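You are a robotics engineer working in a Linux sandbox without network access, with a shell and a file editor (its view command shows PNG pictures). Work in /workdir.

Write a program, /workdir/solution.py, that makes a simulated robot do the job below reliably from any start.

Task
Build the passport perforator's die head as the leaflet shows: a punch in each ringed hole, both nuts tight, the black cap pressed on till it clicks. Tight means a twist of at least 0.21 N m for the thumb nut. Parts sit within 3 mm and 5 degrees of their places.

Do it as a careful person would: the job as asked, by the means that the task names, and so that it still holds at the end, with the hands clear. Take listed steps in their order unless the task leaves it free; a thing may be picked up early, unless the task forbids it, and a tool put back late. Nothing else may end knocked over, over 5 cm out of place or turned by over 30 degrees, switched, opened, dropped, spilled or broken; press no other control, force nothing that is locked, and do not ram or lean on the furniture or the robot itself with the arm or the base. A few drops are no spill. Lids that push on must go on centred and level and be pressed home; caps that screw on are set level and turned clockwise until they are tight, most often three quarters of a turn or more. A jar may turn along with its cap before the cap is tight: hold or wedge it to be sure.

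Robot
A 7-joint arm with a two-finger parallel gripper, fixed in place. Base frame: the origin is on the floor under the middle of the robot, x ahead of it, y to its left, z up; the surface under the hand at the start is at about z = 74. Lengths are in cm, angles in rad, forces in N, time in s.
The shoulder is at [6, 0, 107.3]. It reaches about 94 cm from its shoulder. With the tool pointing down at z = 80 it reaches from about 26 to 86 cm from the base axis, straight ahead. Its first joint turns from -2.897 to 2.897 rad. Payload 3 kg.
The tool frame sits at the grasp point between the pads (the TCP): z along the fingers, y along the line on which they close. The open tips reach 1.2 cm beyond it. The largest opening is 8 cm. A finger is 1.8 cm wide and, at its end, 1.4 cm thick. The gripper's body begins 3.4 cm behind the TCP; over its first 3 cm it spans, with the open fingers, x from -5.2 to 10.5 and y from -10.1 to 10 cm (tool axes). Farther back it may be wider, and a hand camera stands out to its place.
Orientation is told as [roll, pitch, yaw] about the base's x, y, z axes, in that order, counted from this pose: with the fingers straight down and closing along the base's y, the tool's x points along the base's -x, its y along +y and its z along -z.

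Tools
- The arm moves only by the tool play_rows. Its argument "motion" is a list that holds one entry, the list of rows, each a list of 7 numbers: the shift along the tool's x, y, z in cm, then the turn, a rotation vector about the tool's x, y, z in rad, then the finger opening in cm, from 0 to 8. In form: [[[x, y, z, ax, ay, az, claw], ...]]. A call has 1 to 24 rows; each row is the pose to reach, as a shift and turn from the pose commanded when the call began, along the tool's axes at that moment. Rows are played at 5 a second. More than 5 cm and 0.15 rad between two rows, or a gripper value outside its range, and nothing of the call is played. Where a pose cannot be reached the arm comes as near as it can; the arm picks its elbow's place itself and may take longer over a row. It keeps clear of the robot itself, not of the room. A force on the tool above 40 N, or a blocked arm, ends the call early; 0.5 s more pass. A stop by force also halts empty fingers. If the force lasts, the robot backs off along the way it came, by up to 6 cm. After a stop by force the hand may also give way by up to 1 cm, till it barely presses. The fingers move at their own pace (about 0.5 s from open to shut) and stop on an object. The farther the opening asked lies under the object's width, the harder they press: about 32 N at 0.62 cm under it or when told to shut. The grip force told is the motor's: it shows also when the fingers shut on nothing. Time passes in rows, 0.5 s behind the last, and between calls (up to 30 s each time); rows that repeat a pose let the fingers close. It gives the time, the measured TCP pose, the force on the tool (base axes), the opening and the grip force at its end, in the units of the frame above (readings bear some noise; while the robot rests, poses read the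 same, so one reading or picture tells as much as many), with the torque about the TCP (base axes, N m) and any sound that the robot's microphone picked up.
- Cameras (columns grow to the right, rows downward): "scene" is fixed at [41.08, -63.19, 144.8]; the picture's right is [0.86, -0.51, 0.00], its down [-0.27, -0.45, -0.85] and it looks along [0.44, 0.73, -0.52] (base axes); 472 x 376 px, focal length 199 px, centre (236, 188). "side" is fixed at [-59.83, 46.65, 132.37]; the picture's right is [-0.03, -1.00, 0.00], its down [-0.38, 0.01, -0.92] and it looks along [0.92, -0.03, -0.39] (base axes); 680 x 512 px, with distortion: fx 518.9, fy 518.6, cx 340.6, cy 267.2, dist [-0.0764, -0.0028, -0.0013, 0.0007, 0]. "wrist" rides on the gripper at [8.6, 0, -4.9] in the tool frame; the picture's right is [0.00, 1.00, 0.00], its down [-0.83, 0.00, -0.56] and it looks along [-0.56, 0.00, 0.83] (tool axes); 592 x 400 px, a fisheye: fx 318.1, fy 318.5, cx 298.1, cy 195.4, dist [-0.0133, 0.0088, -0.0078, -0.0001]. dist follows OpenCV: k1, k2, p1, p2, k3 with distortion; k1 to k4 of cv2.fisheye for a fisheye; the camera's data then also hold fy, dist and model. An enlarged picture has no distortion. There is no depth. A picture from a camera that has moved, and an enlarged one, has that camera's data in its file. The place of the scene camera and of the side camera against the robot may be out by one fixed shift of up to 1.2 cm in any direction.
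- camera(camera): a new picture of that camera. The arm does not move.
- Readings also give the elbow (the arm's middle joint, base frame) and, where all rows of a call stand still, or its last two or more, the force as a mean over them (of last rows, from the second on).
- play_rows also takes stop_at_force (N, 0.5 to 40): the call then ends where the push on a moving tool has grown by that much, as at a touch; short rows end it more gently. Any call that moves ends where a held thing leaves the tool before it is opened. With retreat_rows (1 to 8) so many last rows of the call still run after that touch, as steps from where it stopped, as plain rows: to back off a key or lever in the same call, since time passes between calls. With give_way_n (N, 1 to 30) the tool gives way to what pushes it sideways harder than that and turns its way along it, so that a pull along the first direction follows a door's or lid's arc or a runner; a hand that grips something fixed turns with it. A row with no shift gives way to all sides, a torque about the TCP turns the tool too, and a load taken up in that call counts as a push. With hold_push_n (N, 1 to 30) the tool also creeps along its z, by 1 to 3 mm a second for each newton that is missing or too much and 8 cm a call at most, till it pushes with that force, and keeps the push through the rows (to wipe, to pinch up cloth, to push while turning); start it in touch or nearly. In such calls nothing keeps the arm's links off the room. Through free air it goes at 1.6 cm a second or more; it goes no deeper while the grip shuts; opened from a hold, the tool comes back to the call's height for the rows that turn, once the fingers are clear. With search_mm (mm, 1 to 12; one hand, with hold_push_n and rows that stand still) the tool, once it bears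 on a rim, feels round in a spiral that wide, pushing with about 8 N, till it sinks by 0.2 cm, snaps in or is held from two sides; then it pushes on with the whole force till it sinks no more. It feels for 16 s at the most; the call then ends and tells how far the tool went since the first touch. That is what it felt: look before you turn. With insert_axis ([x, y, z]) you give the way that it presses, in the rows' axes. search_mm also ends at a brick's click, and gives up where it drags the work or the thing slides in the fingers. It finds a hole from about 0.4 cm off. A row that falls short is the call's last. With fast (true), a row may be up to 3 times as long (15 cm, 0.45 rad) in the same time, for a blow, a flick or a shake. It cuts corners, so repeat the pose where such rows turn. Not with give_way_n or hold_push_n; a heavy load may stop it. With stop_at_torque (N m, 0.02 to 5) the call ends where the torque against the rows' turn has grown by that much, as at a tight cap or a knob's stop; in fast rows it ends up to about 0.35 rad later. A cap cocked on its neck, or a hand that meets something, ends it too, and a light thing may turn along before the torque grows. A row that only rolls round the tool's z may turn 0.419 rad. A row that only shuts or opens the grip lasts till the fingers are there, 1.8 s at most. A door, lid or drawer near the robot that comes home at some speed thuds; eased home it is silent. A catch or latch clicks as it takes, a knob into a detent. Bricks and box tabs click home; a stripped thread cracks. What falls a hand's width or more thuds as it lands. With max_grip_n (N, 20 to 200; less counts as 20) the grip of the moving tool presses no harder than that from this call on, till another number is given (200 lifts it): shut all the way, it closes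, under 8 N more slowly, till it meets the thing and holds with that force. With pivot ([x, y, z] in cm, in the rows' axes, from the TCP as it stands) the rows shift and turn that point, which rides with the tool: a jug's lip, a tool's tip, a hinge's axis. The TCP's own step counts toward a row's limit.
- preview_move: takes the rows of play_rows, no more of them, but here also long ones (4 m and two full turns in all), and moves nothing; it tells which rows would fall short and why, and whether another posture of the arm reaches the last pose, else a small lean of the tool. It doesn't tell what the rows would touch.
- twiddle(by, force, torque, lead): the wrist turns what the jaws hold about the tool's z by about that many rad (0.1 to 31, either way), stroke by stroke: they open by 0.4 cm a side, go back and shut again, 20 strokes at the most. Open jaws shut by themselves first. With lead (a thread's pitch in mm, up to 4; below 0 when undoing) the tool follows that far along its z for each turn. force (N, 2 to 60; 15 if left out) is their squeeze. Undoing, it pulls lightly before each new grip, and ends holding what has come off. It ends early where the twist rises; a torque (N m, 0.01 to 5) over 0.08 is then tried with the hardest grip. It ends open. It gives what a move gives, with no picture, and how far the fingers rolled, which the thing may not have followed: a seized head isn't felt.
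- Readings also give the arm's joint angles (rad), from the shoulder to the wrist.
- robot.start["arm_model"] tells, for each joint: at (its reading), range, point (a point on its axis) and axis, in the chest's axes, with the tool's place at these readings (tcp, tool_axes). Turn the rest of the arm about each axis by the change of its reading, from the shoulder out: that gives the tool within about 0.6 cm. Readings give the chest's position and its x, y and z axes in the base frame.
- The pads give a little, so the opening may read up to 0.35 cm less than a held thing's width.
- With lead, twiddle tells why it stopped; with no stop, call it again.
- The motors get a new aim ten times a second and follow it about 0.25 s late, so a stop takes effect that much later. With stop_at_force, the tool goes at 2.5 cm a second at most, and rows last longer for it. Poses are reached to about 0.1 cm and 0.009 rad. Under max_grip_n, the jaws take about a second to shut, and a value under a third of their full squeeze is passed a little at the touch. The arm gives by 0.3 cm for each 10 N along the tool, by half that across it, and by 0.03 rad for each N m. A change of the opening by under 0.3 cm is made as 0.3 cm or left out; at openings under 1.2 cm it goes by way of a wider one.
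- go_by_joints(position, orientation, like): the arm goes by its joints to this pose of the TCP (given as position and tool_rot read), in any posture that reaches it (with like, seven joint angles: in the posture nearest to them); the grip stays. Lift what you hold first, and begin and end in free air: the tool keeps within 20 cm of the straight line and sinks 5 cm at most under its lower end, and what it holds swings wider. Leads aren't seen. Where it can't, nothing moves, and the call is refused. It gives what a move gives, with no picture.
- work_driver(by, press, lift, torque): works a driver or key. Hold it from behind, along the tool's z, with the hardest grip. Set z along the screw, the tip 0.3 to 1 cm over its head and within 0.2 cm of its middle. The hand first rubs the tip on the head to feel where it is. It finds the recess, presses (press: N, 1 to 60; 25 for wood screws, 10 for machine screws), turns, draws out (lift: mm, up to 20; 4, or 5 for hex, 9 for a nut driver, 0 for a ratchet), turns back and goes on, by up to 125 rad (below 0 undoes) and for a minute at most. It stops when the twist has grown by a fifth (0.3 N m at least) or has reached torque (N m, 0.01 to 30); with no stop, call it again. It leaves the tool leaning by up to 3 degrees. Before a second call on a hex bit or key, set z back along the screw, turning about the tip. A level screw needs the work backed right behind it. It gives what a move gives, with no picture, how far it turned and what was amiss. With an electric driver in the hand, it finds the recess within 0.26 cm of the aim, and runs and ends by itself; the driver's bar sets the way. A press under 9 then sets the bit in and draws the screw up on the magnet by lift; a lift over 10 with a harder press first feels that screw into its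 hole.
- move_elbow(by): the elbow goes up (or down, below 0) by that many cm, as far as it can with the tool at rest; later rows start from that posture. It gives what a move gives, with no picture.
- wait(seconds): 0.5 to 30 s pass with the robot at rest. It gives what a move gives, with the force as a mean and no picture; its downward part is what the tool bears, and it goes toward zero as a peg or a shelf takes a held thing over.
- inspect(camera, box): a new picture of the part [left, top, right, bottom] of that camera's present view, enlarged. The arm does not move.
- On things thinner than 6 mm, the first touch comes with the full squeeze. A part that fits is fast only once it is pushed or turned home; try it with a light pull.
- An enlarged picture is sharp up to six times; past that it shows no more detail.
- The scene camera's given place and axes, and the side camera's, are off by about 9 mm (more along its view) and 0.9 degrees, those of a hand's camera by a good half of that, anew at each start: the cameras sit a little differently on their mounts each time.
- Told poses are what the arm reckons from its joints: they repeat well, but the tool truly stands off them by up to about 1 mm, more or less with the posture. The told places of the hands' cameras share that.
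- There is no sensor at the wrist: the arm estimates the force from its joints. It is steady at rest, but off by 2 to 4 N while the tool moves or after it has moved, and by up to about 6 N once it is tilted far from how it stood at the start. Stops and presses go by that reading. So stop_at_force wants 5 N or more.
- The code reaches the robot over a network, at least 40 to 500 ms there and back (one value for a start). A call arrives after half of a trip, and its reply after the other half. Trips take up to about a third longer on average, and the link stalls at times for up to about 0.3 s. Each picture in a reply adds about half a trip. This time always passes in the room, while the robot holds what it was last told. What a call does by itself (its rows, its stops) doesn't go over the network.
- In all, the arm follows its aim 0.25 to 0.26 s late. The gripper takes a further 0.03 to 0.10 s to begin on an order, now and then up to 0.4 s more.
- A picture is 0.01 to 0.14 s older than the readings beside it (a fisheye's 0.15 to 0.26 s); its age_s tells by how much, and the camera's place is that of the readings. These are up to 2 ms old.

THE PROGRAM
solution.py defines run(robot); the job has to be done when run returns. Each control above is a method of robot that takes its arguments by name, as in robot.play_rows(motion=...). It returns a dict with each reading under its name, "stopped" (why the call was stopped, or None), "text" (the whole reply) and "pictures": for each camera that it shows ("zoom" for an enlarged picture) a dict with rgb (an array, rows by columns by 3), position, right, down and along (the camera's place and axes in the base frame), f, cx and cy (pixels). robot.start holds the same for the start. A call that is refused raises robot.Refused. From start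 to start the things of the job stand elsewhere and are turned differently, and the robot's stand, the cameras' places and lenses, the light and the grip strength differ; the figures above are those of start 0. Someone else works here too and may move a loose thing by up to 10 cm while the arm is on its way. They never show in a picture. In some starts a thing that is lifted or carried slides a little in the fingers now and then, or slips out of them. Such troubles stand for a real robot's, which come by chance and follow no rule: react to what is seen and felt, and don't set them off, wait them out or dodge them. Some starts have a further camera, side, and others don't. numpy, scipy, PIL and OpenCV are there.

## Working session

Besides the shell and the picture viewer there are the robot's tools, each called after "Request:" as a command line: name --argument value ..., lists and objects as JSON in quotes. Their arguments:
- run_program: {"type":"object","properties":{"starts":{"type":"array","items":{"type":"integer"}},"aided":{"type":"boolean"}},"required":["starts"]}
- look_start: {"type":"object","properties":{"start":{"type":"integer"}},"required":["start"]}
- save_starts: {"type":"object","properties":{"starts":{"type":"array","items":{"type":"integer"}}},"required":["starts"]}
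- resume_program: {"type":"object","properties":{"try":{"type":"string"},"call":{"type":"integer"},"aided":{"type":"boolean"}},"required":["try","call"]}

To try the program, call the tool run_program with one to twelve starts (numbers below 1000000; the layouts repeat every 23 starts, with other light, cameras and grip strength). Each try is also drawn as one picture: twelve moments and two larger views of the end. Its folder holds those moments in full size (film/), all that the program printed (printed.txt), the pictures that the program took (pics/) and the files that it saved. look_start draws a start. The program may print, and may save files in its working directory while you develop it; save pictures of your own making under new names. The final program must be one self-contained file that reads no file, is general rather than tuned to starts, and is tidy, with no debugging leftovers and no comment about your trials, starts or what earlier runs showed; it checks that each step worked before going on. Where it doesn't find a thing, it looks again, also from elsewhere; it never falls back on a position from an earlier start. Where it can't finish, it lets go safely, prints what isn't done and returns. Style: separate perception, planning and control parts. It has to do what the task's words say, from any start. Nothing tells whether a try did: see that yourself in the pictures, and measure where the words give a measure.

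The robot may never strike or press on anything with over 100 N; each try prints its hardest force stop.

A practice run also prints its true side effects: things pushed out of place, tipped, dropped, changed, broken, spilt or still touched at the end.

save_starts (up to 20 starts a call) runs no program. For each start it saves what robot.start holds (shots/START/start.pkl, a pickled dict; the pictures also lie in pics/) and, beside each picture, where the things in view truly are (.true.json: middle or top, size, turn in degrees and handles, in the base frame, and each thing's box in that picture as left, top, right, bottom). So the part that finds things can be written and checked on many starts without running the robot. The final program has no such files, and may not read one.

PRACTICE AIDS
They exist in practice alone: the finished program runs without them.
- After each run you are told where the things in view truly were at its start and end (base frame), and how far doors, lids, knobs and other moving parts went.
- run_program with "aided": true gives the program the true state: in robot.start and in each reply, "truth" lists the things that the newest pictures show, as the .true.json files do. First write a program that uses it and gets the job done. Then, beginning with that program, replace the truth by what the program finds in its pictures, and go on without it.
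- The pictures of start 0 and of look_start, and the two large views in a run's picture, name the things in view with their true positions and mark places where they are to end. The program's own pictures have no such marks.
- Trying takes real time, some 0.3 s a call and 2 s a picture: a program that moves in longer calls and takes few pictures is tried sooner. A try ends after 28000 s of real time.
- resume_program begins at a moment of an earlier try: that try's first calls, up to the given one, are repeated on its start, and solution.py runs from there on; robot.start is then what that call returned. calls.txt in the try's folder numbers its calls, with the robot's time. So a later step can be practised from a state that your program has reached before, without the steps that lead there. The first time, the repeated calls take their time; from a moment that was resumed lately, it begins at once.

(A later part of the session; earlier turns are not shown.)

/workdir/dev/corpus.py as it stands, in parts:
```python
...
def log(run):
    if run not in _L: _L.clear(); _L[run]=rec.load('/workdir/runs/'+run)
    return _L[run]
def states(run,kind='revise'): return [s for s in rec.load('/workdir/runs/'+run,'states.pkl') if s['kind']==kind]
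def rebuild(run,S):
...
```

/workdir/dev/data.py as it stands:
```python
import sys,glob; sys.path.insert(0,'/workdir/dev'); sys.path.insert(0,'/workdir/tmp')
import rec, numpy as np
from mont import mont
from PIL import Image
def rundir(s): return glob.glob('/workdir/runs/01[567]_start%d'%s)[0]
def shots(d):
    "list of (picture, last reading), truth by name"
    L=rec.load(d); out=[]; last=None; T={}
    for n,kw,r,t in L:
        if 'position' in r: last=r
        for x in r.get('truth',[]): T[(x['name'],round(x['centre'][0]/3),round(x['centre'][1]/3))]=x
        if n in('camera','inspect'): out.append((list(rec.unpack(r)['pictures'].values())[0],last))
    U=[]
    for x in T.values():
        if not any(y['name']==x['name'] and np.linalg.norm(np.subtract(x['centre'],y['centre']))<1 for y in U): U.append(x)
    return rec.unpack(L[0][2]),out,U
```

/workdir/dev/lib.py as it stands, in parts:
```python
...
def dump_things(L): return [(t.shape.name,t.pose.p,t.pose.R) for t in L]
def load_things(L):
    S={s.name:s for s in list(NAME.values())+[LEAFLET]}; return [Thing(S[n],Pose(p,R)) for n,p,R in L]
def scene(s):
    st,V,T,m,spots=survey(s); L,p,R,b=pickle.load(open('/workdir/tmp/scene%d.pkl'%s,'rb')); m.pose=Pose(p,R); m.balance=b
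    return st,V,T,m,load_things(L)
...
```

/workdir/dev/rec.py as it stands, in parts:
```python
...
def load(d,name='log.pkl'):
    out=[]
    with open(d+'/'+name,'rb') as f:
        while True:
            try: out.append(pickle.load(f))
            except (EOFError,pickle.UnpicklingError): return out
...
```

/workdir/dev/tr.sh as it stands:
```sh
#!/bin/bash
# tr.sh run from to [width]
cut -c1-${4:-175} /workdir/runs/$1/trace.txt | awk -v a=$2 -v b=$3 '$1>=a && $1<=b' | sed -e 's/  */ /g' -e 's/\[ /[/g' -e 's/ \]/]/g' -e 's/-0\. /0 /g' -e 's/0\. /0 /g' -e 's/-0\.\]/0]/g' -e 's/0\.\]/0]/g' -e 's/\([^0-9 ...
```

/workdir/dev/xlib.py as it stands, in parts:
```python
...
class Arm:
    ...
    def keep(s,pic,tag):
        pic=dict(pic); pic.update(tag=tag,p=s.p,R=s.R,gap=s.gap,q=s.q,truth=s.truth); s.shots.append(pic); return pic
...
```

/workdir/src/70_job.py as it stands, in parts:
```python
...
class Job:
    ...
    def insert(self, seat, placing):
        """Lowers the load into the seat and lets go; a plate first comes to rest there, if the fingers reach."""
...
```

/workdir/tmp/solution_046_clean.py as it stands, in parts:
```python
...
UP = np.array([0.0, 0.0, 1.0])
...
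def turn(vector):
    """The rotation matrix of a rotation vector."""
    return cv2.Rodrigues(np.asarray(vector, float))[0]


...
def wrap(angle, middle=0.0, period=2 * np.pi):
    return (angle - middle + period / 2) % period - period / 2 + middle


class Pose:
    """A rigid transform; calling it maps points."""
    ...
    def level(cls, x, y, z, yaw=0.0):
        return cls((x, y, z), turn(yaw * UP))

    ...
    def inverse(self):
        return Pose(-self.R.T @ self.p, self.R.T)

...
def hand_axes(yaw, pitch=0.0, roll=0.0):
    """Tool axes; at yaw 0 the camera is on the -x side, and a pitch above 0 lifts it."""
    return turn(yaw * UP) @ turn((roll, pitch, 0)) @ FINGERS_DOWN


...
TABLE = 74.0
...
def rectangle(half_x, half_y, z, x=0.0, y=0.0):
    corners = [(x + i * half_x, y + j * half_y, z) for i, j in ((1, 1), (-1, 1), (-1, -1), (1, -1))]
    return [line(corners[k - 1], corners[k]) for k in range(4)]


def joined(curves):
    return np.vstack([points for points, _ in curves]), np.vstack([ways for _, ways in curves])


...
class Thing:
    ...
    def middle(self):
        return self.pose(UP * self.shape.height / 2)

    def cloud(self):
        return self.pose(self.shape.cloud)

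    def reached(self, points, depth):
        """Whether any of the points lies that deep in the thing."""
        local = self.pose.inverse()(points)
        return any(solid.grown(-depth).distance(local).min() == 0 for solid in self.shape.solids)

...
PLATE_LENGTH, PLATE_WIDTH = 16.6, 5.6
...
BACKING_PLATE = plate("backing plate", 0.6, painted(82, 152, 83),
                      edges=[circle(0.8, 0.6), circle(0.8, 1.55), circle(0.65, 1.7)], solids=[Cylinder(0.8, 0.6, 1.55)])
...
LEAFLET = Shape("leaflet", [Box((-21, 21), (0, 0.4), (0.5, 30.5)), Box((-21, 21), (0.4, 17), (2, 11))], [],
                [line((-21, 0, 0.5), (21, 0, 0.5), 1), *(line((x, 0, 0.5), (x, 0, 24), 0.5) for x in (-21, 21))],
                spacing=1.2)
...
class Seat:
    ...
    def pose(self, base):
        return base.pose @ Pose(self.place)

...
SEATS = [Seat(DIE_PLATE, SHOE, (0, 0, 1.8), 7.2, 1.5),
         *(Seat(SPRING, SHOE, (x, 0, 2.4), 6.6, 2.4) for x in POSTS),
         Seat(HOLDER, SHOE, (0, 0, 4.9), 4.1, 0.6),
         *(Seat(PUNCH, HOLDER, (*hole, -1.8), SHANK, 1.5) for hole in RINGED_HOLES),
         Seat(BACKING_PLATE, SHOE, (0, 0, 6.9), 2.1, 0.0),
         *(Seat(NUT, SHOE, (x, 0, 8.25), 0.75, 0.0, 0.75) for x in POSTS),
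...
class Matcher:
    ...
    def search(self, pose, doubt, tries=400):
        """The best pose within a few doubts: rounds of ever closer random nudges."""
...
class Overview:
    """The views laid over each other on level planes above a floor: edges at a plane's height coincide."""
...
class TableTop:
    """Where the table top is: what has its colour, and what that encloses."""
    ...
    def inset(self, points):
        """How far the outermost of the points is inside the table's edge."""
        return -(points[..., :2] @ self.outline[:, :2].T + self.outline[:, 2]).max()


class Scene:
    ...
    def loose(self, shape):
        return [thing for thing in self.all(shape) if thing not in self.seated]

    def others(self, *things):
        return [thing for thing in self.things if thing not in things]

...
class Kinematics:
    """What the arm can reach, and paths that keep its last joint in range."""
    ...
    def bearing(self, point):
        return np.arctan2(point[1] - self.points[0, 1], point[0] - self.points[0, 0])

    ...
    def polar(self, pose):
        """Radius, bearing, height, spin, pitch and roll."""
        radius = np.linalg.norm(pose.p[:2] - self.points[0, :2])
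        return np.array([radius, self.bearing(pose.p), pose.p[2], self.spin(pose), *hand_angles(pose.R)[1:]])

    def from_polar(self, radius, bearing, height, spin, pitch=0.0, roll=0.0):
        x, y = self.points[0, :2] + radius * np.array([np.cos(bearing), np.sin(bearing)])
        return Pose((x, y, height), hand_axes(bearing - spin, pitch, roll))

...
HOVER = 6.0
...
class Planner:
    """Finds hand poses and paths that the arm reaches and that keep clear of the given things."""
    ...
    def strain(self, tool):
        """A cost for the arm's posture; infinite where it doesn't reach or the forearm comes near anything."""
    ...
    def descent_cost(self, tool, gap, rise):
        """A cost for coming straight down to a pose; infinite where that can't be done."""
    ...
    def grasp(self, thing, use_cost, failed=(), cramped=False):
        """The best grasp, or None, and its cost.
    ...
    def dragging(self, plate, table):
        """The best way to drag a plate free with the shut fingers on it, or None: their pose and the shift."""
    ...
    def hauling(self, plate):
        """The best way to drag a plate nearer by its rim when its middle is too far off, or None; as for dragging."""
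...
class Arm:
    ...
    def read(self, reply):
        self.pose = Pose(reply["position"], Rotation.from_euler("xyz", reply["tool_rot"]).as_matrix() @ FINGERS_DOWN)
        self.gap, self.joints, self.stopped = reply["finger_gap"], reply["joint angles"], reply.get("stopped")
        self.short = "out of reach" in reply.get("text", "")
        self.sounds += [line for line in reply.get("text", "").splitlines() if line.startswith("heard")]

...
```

View /workdir/runs/046_start87/film.png

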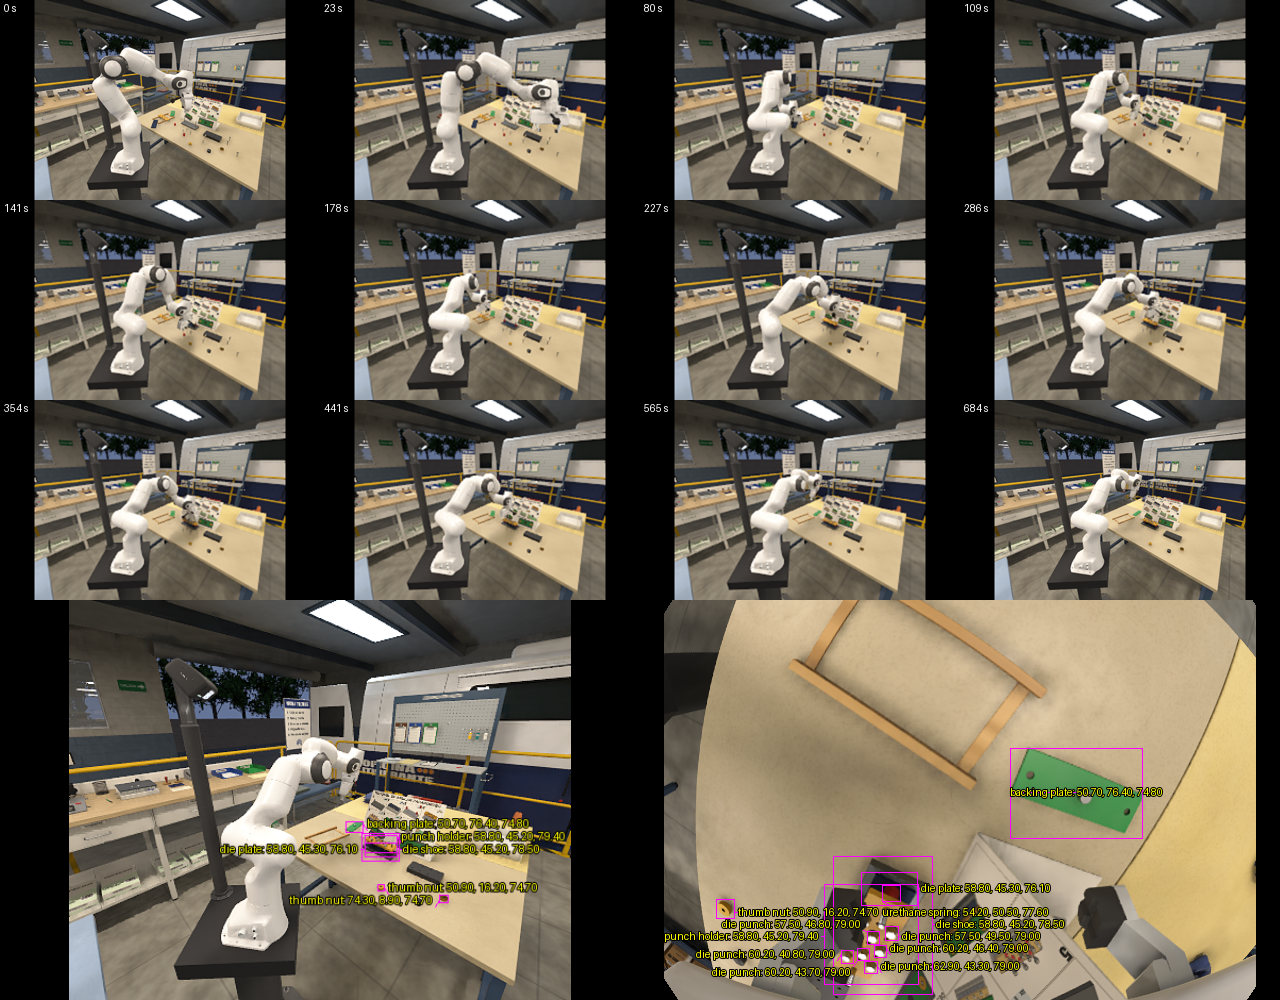

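```bash
cd /workdir && dev/tr.sh 046_start82 395 556 150 | grep -E "pick|take|set_aside|MISHAP|revised|sight|= |fit cap|load cap|confirm|press" | awk '!/load cap/ || !s[$1]++' | head -70; cat tmp/p7.py; cat tmp/p8.py
```

```text
 396 856.2 > pick cap@[41.12 31.99 74.] .
 398 861.0 fit cap .86 d [-.06 .05 0] [0 0 0] err 
 398 861.0 > take cap@[41.07 32.04 74.] w2.8 [41.07 32.04 75.65]/[-.52 0 0]
 403 871.9 > sight cap[0 0 .7]
 404 873.4 MISHAP the cap slipped out of the fingers
 414 891.1 revised: gone | new cap@[42.41 37.89 75.9]T3.14 err | missing []
 414 891.1 > pick cap@[42.41 37.89 75.9]T3.14 .
 414 891.1 > pick cap@[42.41 37.89 75.9]T3.14 .
 418 930.2 fit cap .92 d [-.01 .02 0] [0 0 0] err 
 418 930.2 > take cap@[42.4 37.91 75.9]T3.14 w2.8 [42.21 37.72 75.6]/[.79 -.35 0]
 423 971.1 > sight cap[0 0 .7]
 423 971.1 = None grip [-.38 -.03 -.17]/[-.41 .17 -2.32]
 423 971.1 > set_aside .
 424 971.1 load cap .51 d [.07 .08 -.13] [-.05 .05 0] err 
 428 996.7 > pick cap@[37.87 33.17 75.9]T3.14 .
 428 996.7 > pick cap@[37.87 33.17 75.9]T3.14 .
 431 1028.6 fit cap .91 d [.24 .29 0] [0 0 0] err 
 431 1028.6 > take cap@[38.11 33.46 75.9]T3.14 w2.8 [37.92 33.26 75.6]/[.81 -.35 0]
 436 1069.5 > sight cap[0 0 .7]
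 436 1069.5 = None grip [-.33 0 -.2]/[-.54 0 -3.09]
 436 1069.5 > set_aside .
 437 1069.5 load cap .47 d [.1 .09 -.13] [-.05 .05 0] err 
 441 1094.9 > pick cap@[37.86 33.18 75.9]T3.14 .
 441 1094.9 > pick cap@[37.86 33.18 75.9]T3.14 .
 444 1126.8 fit cap .54 d [.19 .23 0] [0 0 0] err 
 444 1126.8 > take cap@[38.05 33.41 75.9]T3.14 w2.8 [37.86 33.21 75.6]/[.81 -.35 0]
 449 1168.0 > sight cap[0 0 .7]
 449 1168.0 = None grip [-.35 -.02 -.17]/[-.55 0 -3.09]
 449 1168.0 > set_aside .
 450 1168.0 load cap .46 d [.08 .08 -.02] [0 0 0] err 
 454 1193.1 > pick cap@[37.88 33.16 75.9]T3.14 .
 454 1193.1 > pick cap@[37.88 33.16 75.9]T3.14 .
 457 1225.1 fit cap .91 d [.18 .31 0] [0 0 0] err 
 457 1225.1 > take cap@[38.06 33.47 75.9]T3.14 w2.8 [37.87 33.27 75.6]/[.8 -.35 0]
 462 1266.0 > sight cap[0 0 .7]
 462 1266.0 = None grip [-.36 .03 -.24]/[-.55 0 -3.09]
 462 1266.0 > set_aside .
 463 1266.0 load cap .47 d [.05 .03 -.1] [-.05 .05 0] err 
 467 1289.9 > pick cap@[37.81 33.23 75.9]T3.14 .
 467 1289.9 > pick cap@[37.81 33.23 75.9]T3.14 .
 471 1323.5 fit cap .84 d [.21 .25 0] [0 0 0] err 
 471 1323.5 > take cap@[38.01 33.48 75.9]T3.14 w2.8 [37.82 33.28 75.6]/[.81 -.35 0]
 476 1364.4 > sight cap[0 0 .7]
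 476 1364.4 = None grip [-.38 -.04 -.16]/[-.54 -.01 -3.09]
 476 1364.4 > set_aside .
 477 1364.4 load cap .50 d [.07 .08 -.09] [-.05 .05 0] err 
 481 1389.0 > pick cap@[37.79 33.24 75.9]T3.14 .
 481 1389.0 > pick cap@[37.79 33.24 75.9]T3.14 .
 484 1421.0 fit cap .91 d [.27 .29 0] [0 0 0] err 
 484 1421.0 > take cap@[38.06 33.53 75.9]T3.14 w2.8 [37.87 33.34 75.6]/[.81 -.35 0]
 489 1461.9 > sight cap[0 0 .7]
 489 1461.9 = None grip [-.36 -.03 -.2]/[.55 0 3.09]
 489 1461.9 > set_aside .
 490 1461.9 load cap .48 d [.07 .08 -.12] [-.05 .05 0] err 
 494 1486.6 > pick cap@[37.78 33.26 75.9]T3.14 .
 494 1486.6 > pick cap@[37.78 33.26 75.9]T3.14 .
 497 1518.5 fit cap .91 d [.27 .28 0] [0 0 0] err 
 497 1518.5 > take cap@[38.05 33.54 75.9]T3.14 w2.8 [37.86 33.34 75.6]/[.81 -.35 0]
 502 1559.5 > sight cap[0 0 .7]
 502 1559.5 = None grip [-.4 .01 -.17]/[.54 0 3.09]
 502 1559.5 > set_aside .
 503 1559.5 load cap .53 d [.08 .06 -.12] [-.05 .05 0] err 
 507 1584.4 > pick cap@[37.81 33.23 75.9]T3.14 .
 507 1584.4 > pick cap@[37.81 33.23 75.9]T3.14 .
 510 1616.3 fit cap .40 d [.12 .19 0] [0 0 0] err 
 510 1616.3 > take cap@[37.93 33.43 75.9]T3.14 w2.8 [37.74 33.23 75.6]/[.81 -.35 0]
 515 1657.3 > sight cap[0 0 .7]
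 515 1657.3 = None grip [-.37 .01 -.21]/[.55 0 3.09]
 515 1657.3 > set_aside .
 516 1657.3 load cap .44 d [.08 .1 -.03] [0 0 0] err 
"plans for the fallen parts after revise states: RUN:n (the state after call n)"
import sys; sys.path.insert(0,'/workdir/dev')
from corpus import *
for a in sys.argv[1:]:
    run,n=a.split(':'); S=next(s for s in rec.load('/workdir/runs/'+run,'states.pkl') if s['n']>=int(n) and s['kind']=='revise'); sc,V,T,m=rebuild(run,S); sc.revise(V,S['centre'],S['radius']); k=Kinematics(log(run)[0][2]); aim=Pose(*S['aim'])
    for th in [t for t in sc.things if t not in sc.seated and t.shape.paint and t.pose.tilt>(.3 if t.shape.round else .1)]:
        t0=time.time(); P=Planner(k,sc.others(th),aim); spots=list(itertools.islice(P.free_spots(th.shape,sc.table,th.middle),0,40,8))
        g,c=P.grasp(th,lambda L:next((3*r for r,*_ in P.stowings(L,spots[:1])),np.inf),(),True); sh=sc.stack()[0].pose
        o=g and 'w%.1f rough%d c%.1f yaw%.2f p%.2f part in tool %s'%(g.width,g.rough,c,wrap(hand_yaw(g.tool.R)-sh.yaw),hand_angles(g.tool.R)[1],g.tool.inverse()(th.middle).round(1))
        if not g and not th.shape.round: w=P.dragging(th,sc.table); o=w and 'drag %s %s shift %s'%(sh.inverse()(w[0].p),np.round(hand_angles(w[0].R),2),sh.R.T@w[1])
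        print(a,th.shape.name,sh.inverse()(th.middle).round(1),(sh.R.T@th.pose.R[:,2]).round(1),'->',o,'%.0fs'%(time.time()-t0),flush=True)
"off-centre distance of the plates' nominal grasps: p8.py factor starts"
import sys; sys.path.insert(0,'/workdir/dev')
from lib import *
f=float(sys.argv[1])
if f: exec(open('/workdir/src/55_plan.py').read().replace('0.12 * along ** 2','%f * along ** 2'%f))
for s in [int(a) for a in sys.argv[2:]]:
    st,V,T,m,K=scene(s); k=Kinematics(st); fixed=[]; here=k.from_polar(60,k.bearing(K[0].pose.p),104,-3,.4); out=[]; t0=time.time()
    for seat in SEATS[:13]:
        base=next(t for t in K if t.shape is seat.base); th=next(t for t in K if t.shape is seat.shape and t not in fixed)
        if seat.shape in PLATES:
            P=Planner(k,[t for t in K if t is not th],here)
            g,c=P.grasp(th,lambda L:P.placing(L,alike(seat.pose(base),seat.shape,12),seat.entry,seat.drop)[1])
            if g is None: out.append('NOGRASP')
            else:
                L=Load(th,g.tool.inverse()@th.pose,g.width); pl,_=P.placing(L,alike(seat.pose(base),seat.shape),seat.entry,seat.drop); q=th.pose.inverse()@g.tool
                out.append('%s w%.1f off%4.1f p%5.2f c%4.1f d%.1f room%.2f/%.2f'%(seat.shape.name[:3],g.width,abs(q((0,0,.9))[0]),hand_angles(q.R)[1],c,pl.drop,P.clearance(g.tool,g.width+1,.8),P.clearance((pl.goal@L.grip.inverse()).raised(pl.drop),g.width+1,.8)))
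        th.pose=seat.pose(base); fixed.append(th)
    print('%2d %2.0fs'%(s,time.time()-t0),*out,sep=' | ',flush=True)
```

```bash
cd /workdir && dev/tr.sh 046_start82 515 556 150 | grep -E "pick|take|set_aside|MISHAP|revised|sight|= |fit cap|load cap|confirm|press|release|feel" | awk '!/load cap/ || !s[$1]++' | head -40; sed -n 1,60p dev/corpus.py; cat src/50_kinematics.py
```

```text
 515 1657.3 > sight cap[0 0 .7]
 515 1657.3 = None grip [-.37 .01 -.21]/[.55 0 3.09]
 515 1657.3 > set_aside .
 516 1657.3 load cap .44 d [.08 .1 -.03] [0 0 0] err 
 519 1677.4 feel e [.06 .03 .01] 
 519 1677.4 > release [0 0 6.]
 521 1680.3 > pick cap@[25.64 41.61 75.4]T1.57 .
 527 1690.5 fit cap .41 d [-.05 .2 0] [0 0 .01] err 
 527 1690.5 > take cap@[25.59 41.81 75.4]T1.57 w2.8 [26.79 40.96 76.34]/[2.75 -.38 -.27]
 529 1696.8 feel e [.05 0 -.02] 
 531 1700.5 feel e [.01 0 -.06] 
 532 1701.8 > sight cap[0 0 .7]
 538 1713.2 load cap .82 d [.01 -.01 -.55] [0 0 0] err 
 538 1713.2 = drop .00 [33.46 52.36 81.52]/[0 0 1.91] grip [-1.54 .01 1.67]/[1.83 .3 -1.15]
 544 1722.7 feel e [.05 .01 .09] 
 544 1722.7 > release [0 0 4.]
 546 1725.2 > confirm cap[0 0 .7] cap@[33.5 52.41 81.66]
 547 1725.2 fit cap .80 d [0 .01 .02] [0 0 0] err 
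 547 1725.2 > press_cap
 550 1733.9 feel e [-.02 .03 1.69] stopped in row 14: the force on the tool changed b
 552 1739.5 feel e [-.05 -.03 1.57] stopped in row 18: the force on the tool changed b
"revise states of earlier tries as offline cases"
from lib import *
_L={}
def log(run):
    if run not in _L: _L.clear(); _L[run]=rec.load('/workdir/runs/'+run)
    return _L[run]
def states(run,kind='revise'): return [s for s in rec.load('/workdir/runs/'+run,'states.pkl') if s['kind']==kind]
def rebuild(run,S):
    L=log(run); m=Mount(toolpose(L[0][2]),rec.unpack(L[1][2])['pictures']['wrist']); m.pose=Pose(*S['mount'][:2]); m.balance=S['mount'][2]
    sc=Scene(); sc.things=load_things(S['things']); sc.seated=[sc.things[i] for i in S['seated']]; sc.table=TableTop.__new__(TableTop); vars(sc.table).update(S['table'])
    if 'cloud' not in S['table']:
        g=np.stack(np.meshgrid(*[np.arange(a,b,.4) for a,b in zip(sc.table.low,sc.table.high)]),-1).reshape(-1,2); g=g[(g@sc.table.outline[:,:2].T+sc.table.outline[:,2]).max(1)<0]; g=np.vstack([g[ConvexHull(g).vertices],g[::11]]); sc.table.cloud=np.c_[g,np.full(len(g),TABLE)]
    load=None
    if S['load']: t,p,R,w=S['load']; load=Load(load_things([t])[0],Pose(p,R),w); sc.held=[load.thing]
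    V=[]; T=[]
    for c in S.get('views',[]):
        last=[r for n,kw,r,t in L[:c] if 'position' in r][-1]; V.append(View(list(rec.unpack(L[c][2])['pictures'].values())[0],toolpose(last),last['finger_gap'],m,load))
        for x in L[c][2].get('truth') or []:
            if not any(y['name']==x['name'] and np.linalg.norm(np.subtract(y['centre'],x['centre']))<.3 for y in T): T.append(x)
    return sc,V,T,m
def unknown(sc,T):
    "true things that the scene doesn't have"
    return [x for x in T if x['name'] in NAME and NAME[x['name']] is not SHOE and not any(np.linalg.norm(t.middle-x['centre'])<.6 for t in sc.all(NAME[x['name']]))]
# =====================================================================================
# Planning
# =====================================================================================


class Kinematics:
    """What the arm can reach, and paths that keep its last joint in range."""

    ELBOW_BEND = 0.62
    JOINT_MARGIN = 0.12

    def __init__(self, start):
        model = start["arm_model"]
        chest = Pose(start["chest position"], np.array(start["chest axes"]).T)
        self.zero = np.array(model["at"])
        self.points = chest(model["point"])
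        self.axes = unit(np.array(model["axis"]) @ chest.R.T)
        tool_axes = Rotation.from_matrix(np.array(model["tool_axes"]).T).as_matrix()
        self.tool = chest @ Pose(model["tcp"], tool_axes)
        self.low, self.high = np.array(model["range"]).T + [[self.JOINT_MARGIN], [-self.JOINT_MARGIN]]
        self.low[3] = self.ELBOW_BEND
        self.mid_spin = (self.low[6] + self.high[6]) / 2
        self.wrist = self.tool.inverse()(self.points[5])
        self.span = np.linalg.norm(self.forward(self.low)[1][5] - self.points[1])

    def forward(self, joints):
        """The tool's pose, and each joint's place and axis."""
        R, shift = np.eye(3), np.zeros(3)
        points, axes = [], []
        for point, axis, angle in zip(self.points, self.axes, joints - self.zero):
            points.append(R @ point + shift)
            axes.append(R @ axis)
            R = R @ turn(axis * angle)
            shift = points[-1] - R @ point
        return Pose(shift, R) @ self.tool, np.array(points), np.array(axes)

    def solve(self, pose):
        """Joint angles that reach the pose with the elbow up, or None."""
        x, y, z = pose.inverse()(self.points[1])
        if np.hypot(np.hypot(x, y) - np.hypot(*self.wrist[:2]), z - self.wrist[2]) > self.span + 0.05:
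            return None
        radius, bearing, _, spin = self.polar(pose)[:4]
        joints = np.clip([bearing, radius / 50 - 0.8, 0, 3.6 - radius / 32, 0, 1.1, spin], self.low, self.high)
        ease = np.array([1, 1, 0.1, 1, 1, 1, 1])
        for _ in range(40):
            tool, points, axes = self.forward(joints)
            error = np.r_[(pose.p - tool.p) / 30, cv2.Rodrigues(pose.R @ tool.R.T)[0].ravel()]
            if np.linalg.norm(error) < 1e-3:
                return joints if abs(joints[2]) < 0.9 else None
            jacobian = np.vstack([np.cross(axes, tool.p - points).T / 30, axes.T])
            free = ease.copy()
            for _ in range(2):
                weighted = jacobian * free
                step = weighted.T @ np.linalg.solve(weighted @ jacobian.T + 1e-3 * np.eye(6), error)
                free[((joints <= self.low) & (step < 0)) | ((joints >= self.high) & (step > 0))] = 0
            if np.abs(step).max() < 2e-4:
                break
            joints = np.clip(joints + step * min(1, 0.4 / np.abs(step).max()), self.low, self.high)
        return None

    def bearing(self, point):
        return np.arctan2(point[1] - self.points[0, 1], point[0] - self.points[0, 0])

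    def spin(self, pose):
        """About the last joint's angle."""
        return wrap(self.bearing(pose.p) - hand_yaw(pose.R), self.mid_spin)

    def polar(self, pose):
        """Radius, bearing, height, spin, pitch and roll."""
        radius = np.linalg.norm(pose.p[:2] - self.points[0, :2])
        return np.array([radius, self.bearing(pose.p), pose.p[2], self.spin(pose), *hand_angles(pose.R)[1:]])

    def from_polar(self, radius, bearing, height, spin, pitch=0.0, roll=0.0):
        x, y = self.points[0, :2] + radius * np.array([np.cos(bearing), np.sin(bearing)])
        return Pose((x, y, height), hand_axes(bearing - spin, pitch, roll))

    def sweep(self, start, end):
        """Poses from start (left out) to end, swinging round the shoulder."""
        a, b = self.polar(start), self.polar(end)
        length = np.linalg.norm((b - a)[:3] * [1, max(a[0], b[0]), 1])
        angle = abs((b - a)[1] - (b - a)[3]) + np.linalg.norm((b - a)[4:])
        count = int(max(length / 4.0, angle / 0.135)) + 1
        return [self.from_polar(*(a + (b - a) * k / count)) for k in range(1, count + 1)]


def straight(start, end, step=2.5):
    """Poses from start (left out) to end on a line, at most a step apart."""
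    count = int(max(start.distance(end) / step, start.angle(end) / 0.135)) + 1
    return [start.toward(end, k / count) for k in range(1, count + 1)]
```

```bash
cd /workdir && export OMP_NUM_THREADS=1 OPENBLAS_NUM_THREADS=1 && cat > tmp/p11.py <<'E'
"hauling case 046_87"
import sys; sys.path.insert(0,'/workdir/dev')
from corpus import *
run='046_start87'; S=[s for s in states(run) if s['n']>=295][0]; sc,V,T,m=rebuild(run,S); k=Kinematics(log(run)[0][2]); aim=Pose(*S['aim'])
p=sc.loose(BACKING_PLATE)[0]; P=Planner(k,sc.others(p),aim)
b=k.bearing(p.middle); print('radius',k.polar(Pose(p.middle))[0],'yaw-bearing',wrap(p.pose.yaw-b))
F=Pose.level(*p.middle[:2],TABLE,b)
for t in sc.others(p):
    c=F.inverse()(t.cloud()); d=np.linalg.norm(c[:,:2],axis=1)
    if d.min()<25: print(t.shape.name,'nearest',c[d.argmin()].round(1),'x',c[:,0].min().round(1),c[:,0].max().round(1),'y',c[:,1].min().round(1),c[:,1].max().round(1))
outward,across,_=turn(b*UP).T
rim=p.pose(joined(rectangle(PLATE_LENGTH/2-.8,PLATE_WIDTH/2-.8,.6))[0][::3])
for pitch in(.5,.65,.8):
    tt=[Pose(s,hand_axes(b+np.pi,pitch))@Pose((.9,0,-1.2)) for s in rim]
    print(pitch,'reach',sum(P.strain(t)<9 for t in tt),'ok',sum(P.descent_cost(t,0,HOVER)<99 for t in tt),'of',len(tt))
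for h in np.arange(-1.2,1.21,.2):
    for l in np.arange(1,12.1):
        s=-l*turn(h*UP)@outward; hit=[t.shape.name for t in P.things if t.reached(p.cloud()+s+.2*UP,0)]
        if hit: break
    print('%.1f'%h,l,hit,end=' | ')
print(); print(P.hauling(p), P.dragging(p,sc.table))
E
timeout 300 python tmp/p11.py
```

```text
radius 88.49148244341963 yaw-bearing -0.1617642540864601
die shoe nearest [-16.2 -15.6   1.8] x -29.5 -16.2 y -32.6 -13.0
leaflet nearest [-2.1 -9.   4.4] x -21.0 8.0 y -52.3 -6.9
plate rest nearest [-7.8  9.5  0. ] x -35.7 -7.3 y -1.6 21.6
die plate nearest [-17.5 -15.8   2.4] x -28.1 -17.5 y -31.6 -14.0
punch holder nearest [-17.5 -15.8   5.9] x -28.1 -17.5 y -31.6 -14.0
0.5 reach 13 ok 0 of 32
0.65 reach 16 ok 0 of 32
0.8 reach 17 ok 0 of 32
-1.2 5.0 ['plate rest'] | -1.0 5.0 ['plate rest'] | -0.8 4.0 ['plate rest'] | -0.6 4.0 ['plate rest'] | -0.4 4.0 ['plate rest'] | -0.2 4.0 ['plate rest'] | -0.0 5.0 ['plate rest'] | 0.2 5.0 ['plate rest'] | 0.4 5.0 ['plate rest'] | 0.6 6.0 ['plate rest'] | 0.8 8.0 ['leaflet'] | 1.0 7.0 ['leaflet'] | 1.2 7.0 ['leaflet'] | 
None None
```

```bash
cd /workdir && head -qn1 tmp/*.py | cut -c1-150 | grep '^"' | head -60; cat dev/lib.py | cut -c1-220
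```

```text
"why a fallen part isn't found: RUN:n"
"revise at given states: RUN:n"
"support of the top layer at sight and confirm"
"dataset: views of the holder at sight/confirm; per ringed hole the head and ring supports. usage: out RUN.."
"head and ring supports on the dataset"
"forces when the fingers open on the backing plate"
"backing plate releases: hand against plate"
"backing plate first releases: true state before and after"
"flip margins of the recorded holder/backing fits: f5.py prefix..."
"re-runs recorded plate locates with low ratings: f6.py prefix..."
"bite of each grasp (how far the pads overlap the widest line of the part) and its outcome"
"pivot of plates in flat grasps against offset, pitch and bite"
"hole check at a call: RUN n"
"nominal plan of all steps on the saved scenes"
"flipped plates at random free places: p10.py count starts"
"hauling case 046_87"
"nominal plan of all steps on the saved scenes"
"random fallen parts: how many picks until seated"
"why no die plate grasp"
"why no grasp in the last state of a run"
"plans for the fallen parts after revise states: RUN:n (the state after call n)"
"off-centre distance of the plates' nominal grasps: p8.py factor starts"
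"share of heads and posts that show from the plate lookout"
"calibration on the survey views of a run"
"finger fit after the SIFT calibration"
"survey offline on the views of a run"
"replays a survey and prints the backing plate's candidates: s4.py RUN"
"replays a try's first step on its logged replies: s5.py RUN"
"first sweep of each try: number of spots, middle bearing, and the true span of the things' bearings"
"""Builds the passport perforator's die head.
"""Builds the passport perforator's die head.
"""Builds the passport perforator's die head.
"""Builds the passport perforator's die head.
"truth of one thing beside the hand: run name a b"
"survey of saved views; writes tmp/scene{s}.pkl"
"punch candidates in the survey"
"upright against turned-over evidence in logged punch fits"
"tilt and height of plates at confirm"
"crops round a point: RUN:n:x,y,z ..."
"why no grasp"
"which grasps of a fallen punch clear what"
"best clearance of a rough grasp / a touch at a fallen punch, by random search"
"grasp or push for the fallen punch of a state, and for random places in the corridor"
"why no push"
"regrasp sequences for parts that rest the wrong way"
"dev: the program's modules plus helpers"
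import sys,glob,time,pickle; sys.path.insert(0,'/workdir/dev')
from data import *
for _f in sorted(glob.glob('/workdir/src/[1-9]*.py')): exec(compile(open(_f).read(),_f,'exec'))
np.set_printoptions(precision=3,suppress=True,linewidth=200)
def toolpose(r): return Pose(r['position'],Rotation.from_euler('xyz',r['tool_rot']).as_matrix()@FINGERS_DOWN)
def survey(s,cal=True):
    st,S,T=shots(rundir(s)); m=Mount(toolpose(st),st['pictures']['wrist']); V=[View(p,toolpose(r),r['finger_gap'],m) for p,r in S]; spots=None
    if cal:
        f='/workdir/tmp/cal%d.pkl'%s
        try: p,R,spots=pickle.load(open(f,'rb')); m.pose=Pose(p,R)
        except FileNotFoundError: spots=calibrate(m,V[:24]); pickle.dump((m.pose.p,m.pose.R,spots),open(f,'wb'))
    return st,V,T,m,spots
NAME={'die shoe':SHOE,'die plate':DIE_PLATE,'punch holder':HOLDER,'backing plate':BACKING_PLATE,'die punch':PUNCH,'urethane spring':SPRING,'thumb nut':NUT,'strike cap':CAP,'punch block':BLOCK,'die plate rest':REST}
def err(t,T):
    mid=t.pose(UP*(4.5 if t.shape is SHOE else t.shape.height/2)); c=[mid-x['centre'] for x in T if NAME.get(x['name']) is t.shape]
    return min(c,key=np.linalg.norm) if c else None
def dump_things(L): return [(t.shape.name,t.pose.p,t.pose.R) for t in L]
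def load_things(L):
    S={s.name:s for s in list(NAME.values())+[LEAFLET]}; return [Thing(S[n],Pose(p,R)) for n,p,R in L]
def scene(s):
    st,V,T,m,spots=survey(s); L,p,R,b=pickle.load(open('/workdir/tmp/scene%d.pkl'%s,'rb')); m.pose=Pose(p,R); m.balance=b
    return st,V,T,m,load_things(L)
def draw(view,things,scale=2,box=None,col=(255,0,255)):
    im=cv2.resize(view.rgb,None,fx=scale,fy=scale,interpolation=cv2.INTER_CUBIC)
    for t in things:
        S=Sighting(view,t.shape,t.pose,[o for o in things if o is not t])
        for u in (S.pixels+.5)*scale-.5: cv2.circle(im,(int(u[0]*16),int(u[1]*16)),12,col,-1,cv2.LINE_AA,4)
    if box is not None:
        c,h=box; u=((view.pixels(np.array(c,float))+.5)*scale).astype(int); h=int(h*scale); im=cv2.copyMakeBorder(im,h,h,h,h,cv2.BORDER_CONSTANT)[max(0,u[1]):u[1]+2*h,max(0,u[0]):u[0]+2*h]
    return Image.fromarray(im)
def best_view(V,c):
    c=np.array(c,float); return min((v for v in V if v.lens.covers(v.pixels(c),60) and v.shows(c[None])[0]),key=lambda v:np.linalg.norm(v.camera.p-c))
```

```bash
cd /workdir && cat > tmp/m0.py <<'E'
"observed moves of loose things"
import glob,re,numpy as np
for d in sorted(glob.glob('/workdir/runs/0[2-9]*')):
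    try: L=open(d+'/trace.txt').read().splitlines()
    except Exception: continue
    pick=None; arm=None
    for l in L:
        m=re.search(r'> pick ([a-z ]+)@\[([^\]]*)\]',l)
        if m: pick=(m[1],np.array(m[2].split(),float))
        if re.search("MISHAP.*(didn't shut|isn't in its place|get down round)",l): arm=pick
        elif 'MISHAP' in l or 'DROP' in l: arm=None
        if 'revised' in l and arm:
            m=re.search(r'new .*?'+arm[0]+r'@\[([^\]]*)\](T[0-9.]+)?',l)
            if m:
                p=np.array(m[1].split(),float); dd=np.linalg.norm((p-arm[1])[:2])
                if dd>2.5 and not m[2]: print(d[-11:].replace('start',''),arm[0][:6],'d%.1f r%.0f->%.0f'%(dd,np.hypot(arm[1][0]-6,arm[1][1]),np.hypot(p[0]-6,p[1])),end=' | ')
                arm=None
E
python tmp/m0.py; echo; cat tmp/p10.py | cut -c1-250
```

```text
030_34 cap d7.1 r87->80 | 030_36 punch  d5.4 r46->51 | 036_50 spring d7.5 r68->69 | /040_1 cap d9.6 r66->72 | 40_100 die pl d5.3 r44->40 | 40_103 cap d4.3 r87->91 | 041_63 spring d10.0 r48->39 | 041_68 spring d7.3 r71->74 | 041_69 backin d6.7 r84->90 | 043_70 spring d8.8 r39->46 | 046_80 spring d8.1 r75->75 | 046_83 thumb  d9.8 r45->55 | 046_87 backin d6.6 r85->89 | 
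"flipped plates at random free places: p10.py count starts"
import sys; sys.path.insert(0,'/workdir/dev')
from lib import *
rng=np.random.default_rng(1)
for s in [int(a) for a in sys.argv[2:]]:
    st,V,T,m,K=scene(s); k=Kinematics(st); here=k.from_polar(60,k.bearing(K[0].pose.p),104,-3,.4)
    pts=np.array([t.pose.p[:2] for t in K]); table=TableTop(Overview(V,pts.min(0)-40,pts.max(0)+40)); fixed=[]
    for seat in SEATS[:13]:
        base=next(t for t in K if t.shape is seat.base); th=next(t for t in K if t.shape is seat.shape and t not in fixed)
        for trial in range(int(sys.argv[1]) if seat.shape in (HOLDER,BACKING_PLATE) else 0):
            others=[t for t in K if t is not th]; tk=cKDTree(Planner(k,others,here).points[:2].T); at=th.pose.p
            for _ in range(999):
                tilt,lean=((np.pi,0) if th.shape is HOLDER else [(np.pi+.42,0),(np.pi,.135),(np.pi+.3,.04)][rng.integers(3)])
                pose=resting(th.shape,tilt,rng.uniform(0,6.3),lean).shifted((*(base.pose.p[:2]+rng.uniform(-30,30,2)),TABLE)); c=pose(th.shape.cloud)
                if table.inset(c)>0 and tk.query(c[:,:2])[0].min()>1 and 35<k.polar(pose)[0]<82: break
            th.pose=pose; t0=time.time(); P=Planner(k,others,here)
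            spots=list(itertools.islice(P.free_spots(th.shape,table,th.middle),0,84,7))
            g,c=P.grasp(th,lambda L:P.placing(L,alike(seat.pose(base),seat.shape,12),seat.entry,seat.drop)[1]); t1=time.time()
            g2,c=P.grasp(th,lambda load: next((3 * tilt for tilt, *_ in P.stowings(load, spots[:8])), np.inf),cramped=True)
            o='%2d %s r%.0f seat:%s %.0fs %.0fs '%(s,th.shape.name[:3],k.polar(pose)[0],g is not None,t1-t0,time.time()-t1)
            if g2:
                L=Load(th,g2.tool.inverse()@th.pose,g2.width); q=turned_over(th.pose,th.shape).inverse()@g2.tool; tilt,pl,rest=next(P.stowings(L,spots)); tool=pl.goal@L.grip.inverse()
                path=Planner(k,others,g2.tool.raised(6)).route(tool.raised(6+pl.drop),5.6,L)
                o+='w%.1f off %.1f p%.2f tilt %.2f drop %.1f'%(g2.width,q((0,0,.9))[0],hand_angles(q.R)[1],tilt,pl.drop)+' polar %s q %s path %s'%(k.polar(tool).round(2),k.solve(tool).round(1),path and len(path))
            else: o+='NONE spot r%.0f yaw %.2f'%(k.polar(spots[0])[0],spots[0].yaw-k.bearing(spots[0].p)) if spots else 'NO SPOT'
            print(o,flush=True)
        th.pose=seat.pose(base); fixed.append(th)
```

```bash
cd /workdir && export OMP_NUM_THREADS=1 OPENBLAS_NUM_THREADS=1 && cat > tmp/m_cache.py <<'E'
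import sys; sys.path.insert(0,'/workdir/dev')
from lib import *
out={}
for s in range(23):
    st,V,T,m,K=scene(s); pts=np.array([t.pose.p[:2] for t in K]); table=TableTop(Overview(V,pts.min(0)-40,pts.max(0)+40))
    out[s]=({k:v for k,v in st.items() if k in('arm_model','chest position','chest axes')},dump_things(K),dict(vars(table)))
pickle.dump(out,open('/workdir/tmp/layouts.pkl','wb'))
E
timeout 500 python tmp/m_cache.py && cat >> dev/lib.py <<'E'
def layout(s):
    st,K,tb=pickle.load(open('/workdir/tmp/layouts.pkl','rb'))[s]; table=TableTop.__new__(TableTop); vars(table).update(tb)
    return Kinematics(st),load_things(K),table
E
cat > tmp/m1.py <<'E'
"Monte Carlo of moved things: m1.py seed count starts -> tmp/mc_SEED.pkl (cases with no grasp)"
import sys; sys.path.insert(0,'/workdir/dev')
from lib import *
seed,N=int(sys.argv[1]),int(sys.argv[2]); rng=np.random.default_rng(seed); out=open('/workdir/tmp/mc_%d.pkl'%seed,'wb')
for s in [int(a) for a in sys.argv[3:]]:
    k,K,table=layout(s); here=k.from_polar(60,k.bearing(K[0].pose.p),104,-3,.4); fixed=[]; n=0; bad=[]; t0=time.time()
    for seat in SEATS:
        base=next(t for t in K if t.shape is seat.base); th=max((t for t in K if t.shape is seat.shape and t not in fixed),key=lambda t:k.polar(t.pose)[0]); keep=th.pose
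        others=[t for t in K if t is not th]; P=Planner(k,others,here); tk=cKDTree(P.points[:2].T); big=cKDTree(np.vstack([t.cloud() for t in others if not t.shape.round])[:,:2])
        leaf=next(t for t in K if t.shape is LEAFLET); lf=cKDTree(leaf.cloud()[:,:2])
        for trial in range(N*(1 if th.shape.round else 2)):
            for _ in range(300):
                a=rng.uniform(0,6.283); d=rng.uniform(4,10); pose=Pose.level(*(keep.p[:2]+d*np.array([np.cos(a),np.sin(a)])),TABLE,keep.yaw+rng.uniform(-.6,.6)); c=pose(th.shape.cloud)
                if table.inset(c)>1 and tk.query(c[:,:2])[0].min()>1 and lf.query(c[:,:2])[0].min()>1: break
            else: continue
            n+=1; th.pose=pose; r=k.polar(pose)[0]
            if r<78 and lf.query(pose.p[:2])[0]>14 and big.query(c[:,:2])[0].min()>4: continue
            g,_=P.grasp(th,lambda L:0)
            if g is None and th.shape.round and r<92: g,_=P.grasp(th,lambda L:0,(),True)
            if g is None:
                bad.append('%s r%.0f L%.0f'%(th.shape.name[:5],r,lf.query(c[:,:2])[0].min())); pickle.dump((s,dump_things(others),dump_things([th])[0]),out); out.flush()
        th.pose=seat.pose(base); fixed.append(th)
    print(s,n,'%.0fs'%(time.time()-t0),*bad,sep=' | ',flush=True)
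E
(nohup python tmp/m1.py 1 4 0 1 2 3 4 5 6 7 8 9 10 11 > tmp/m1_a.txt 2>&1 &) ; (nohup python tmp/m1.py 2 4 12 13 14 15 16 17 18 19 20 21 22 > tmp/m1_b.txt 2>&1 &); sleep 420; cat tmp/m1_a.txt tmp/m1_b.txt
```

```text
0 | 76 | 40s | punch r91 L5 | backi r90 L15 | backi r91 L17 | backi r93 L19 | backi r90 L23 | backi r91 L15 | backi r91 L20
1 | 68 | 11s
2 | 65 | 12s
3 | 68 | 25s | punch r89 L5
4 | 60 | 12s
5 | 76 | 90s | sprin r90 L6 | sprin r91 L5 | punch r87 L14
6 | 72 | 90s | sprin r89 L7 | sprin r87 L2
7 | 65 | 12s
8 | 68 | 35s | punch r93 L13 | punch r91 L16
9 | 76 | 13s | die p r92 L20 | die p r90 L22 | die p r85 L24 | die p r92 L20 | die p r93 L20
10 | 76 | 63s | punch r89 L6 | punch r90 L9 | punch r90 L4
12 | 68 | 18s | backi r89 L10 | backi r94 L22 | backi r91 L18
13 | 76 | 18s | backi r92 L16 | backi r91 L13
14 | 68 | 57s | punch r88 L3 | punch r90 L2 | backi r90 L7 | backi r90 L8 | backi r91 L8 | backi r89 L2
15 | 76 | 4s
16 | 76 | 13s | backi r90 L10
17 | 76 | 8s
18 | 68 | 20s | backi r90 L14
19 | 68 | 96s | backi r92 L20 | backi r91 L11 | backi r91 L12 | cap r89 L8 | cap r91 L5 | cap r91 L10
20 | 68 | 8s
21 | 67 | 11s
22 | 68 | 14s | punch r94 L25
```

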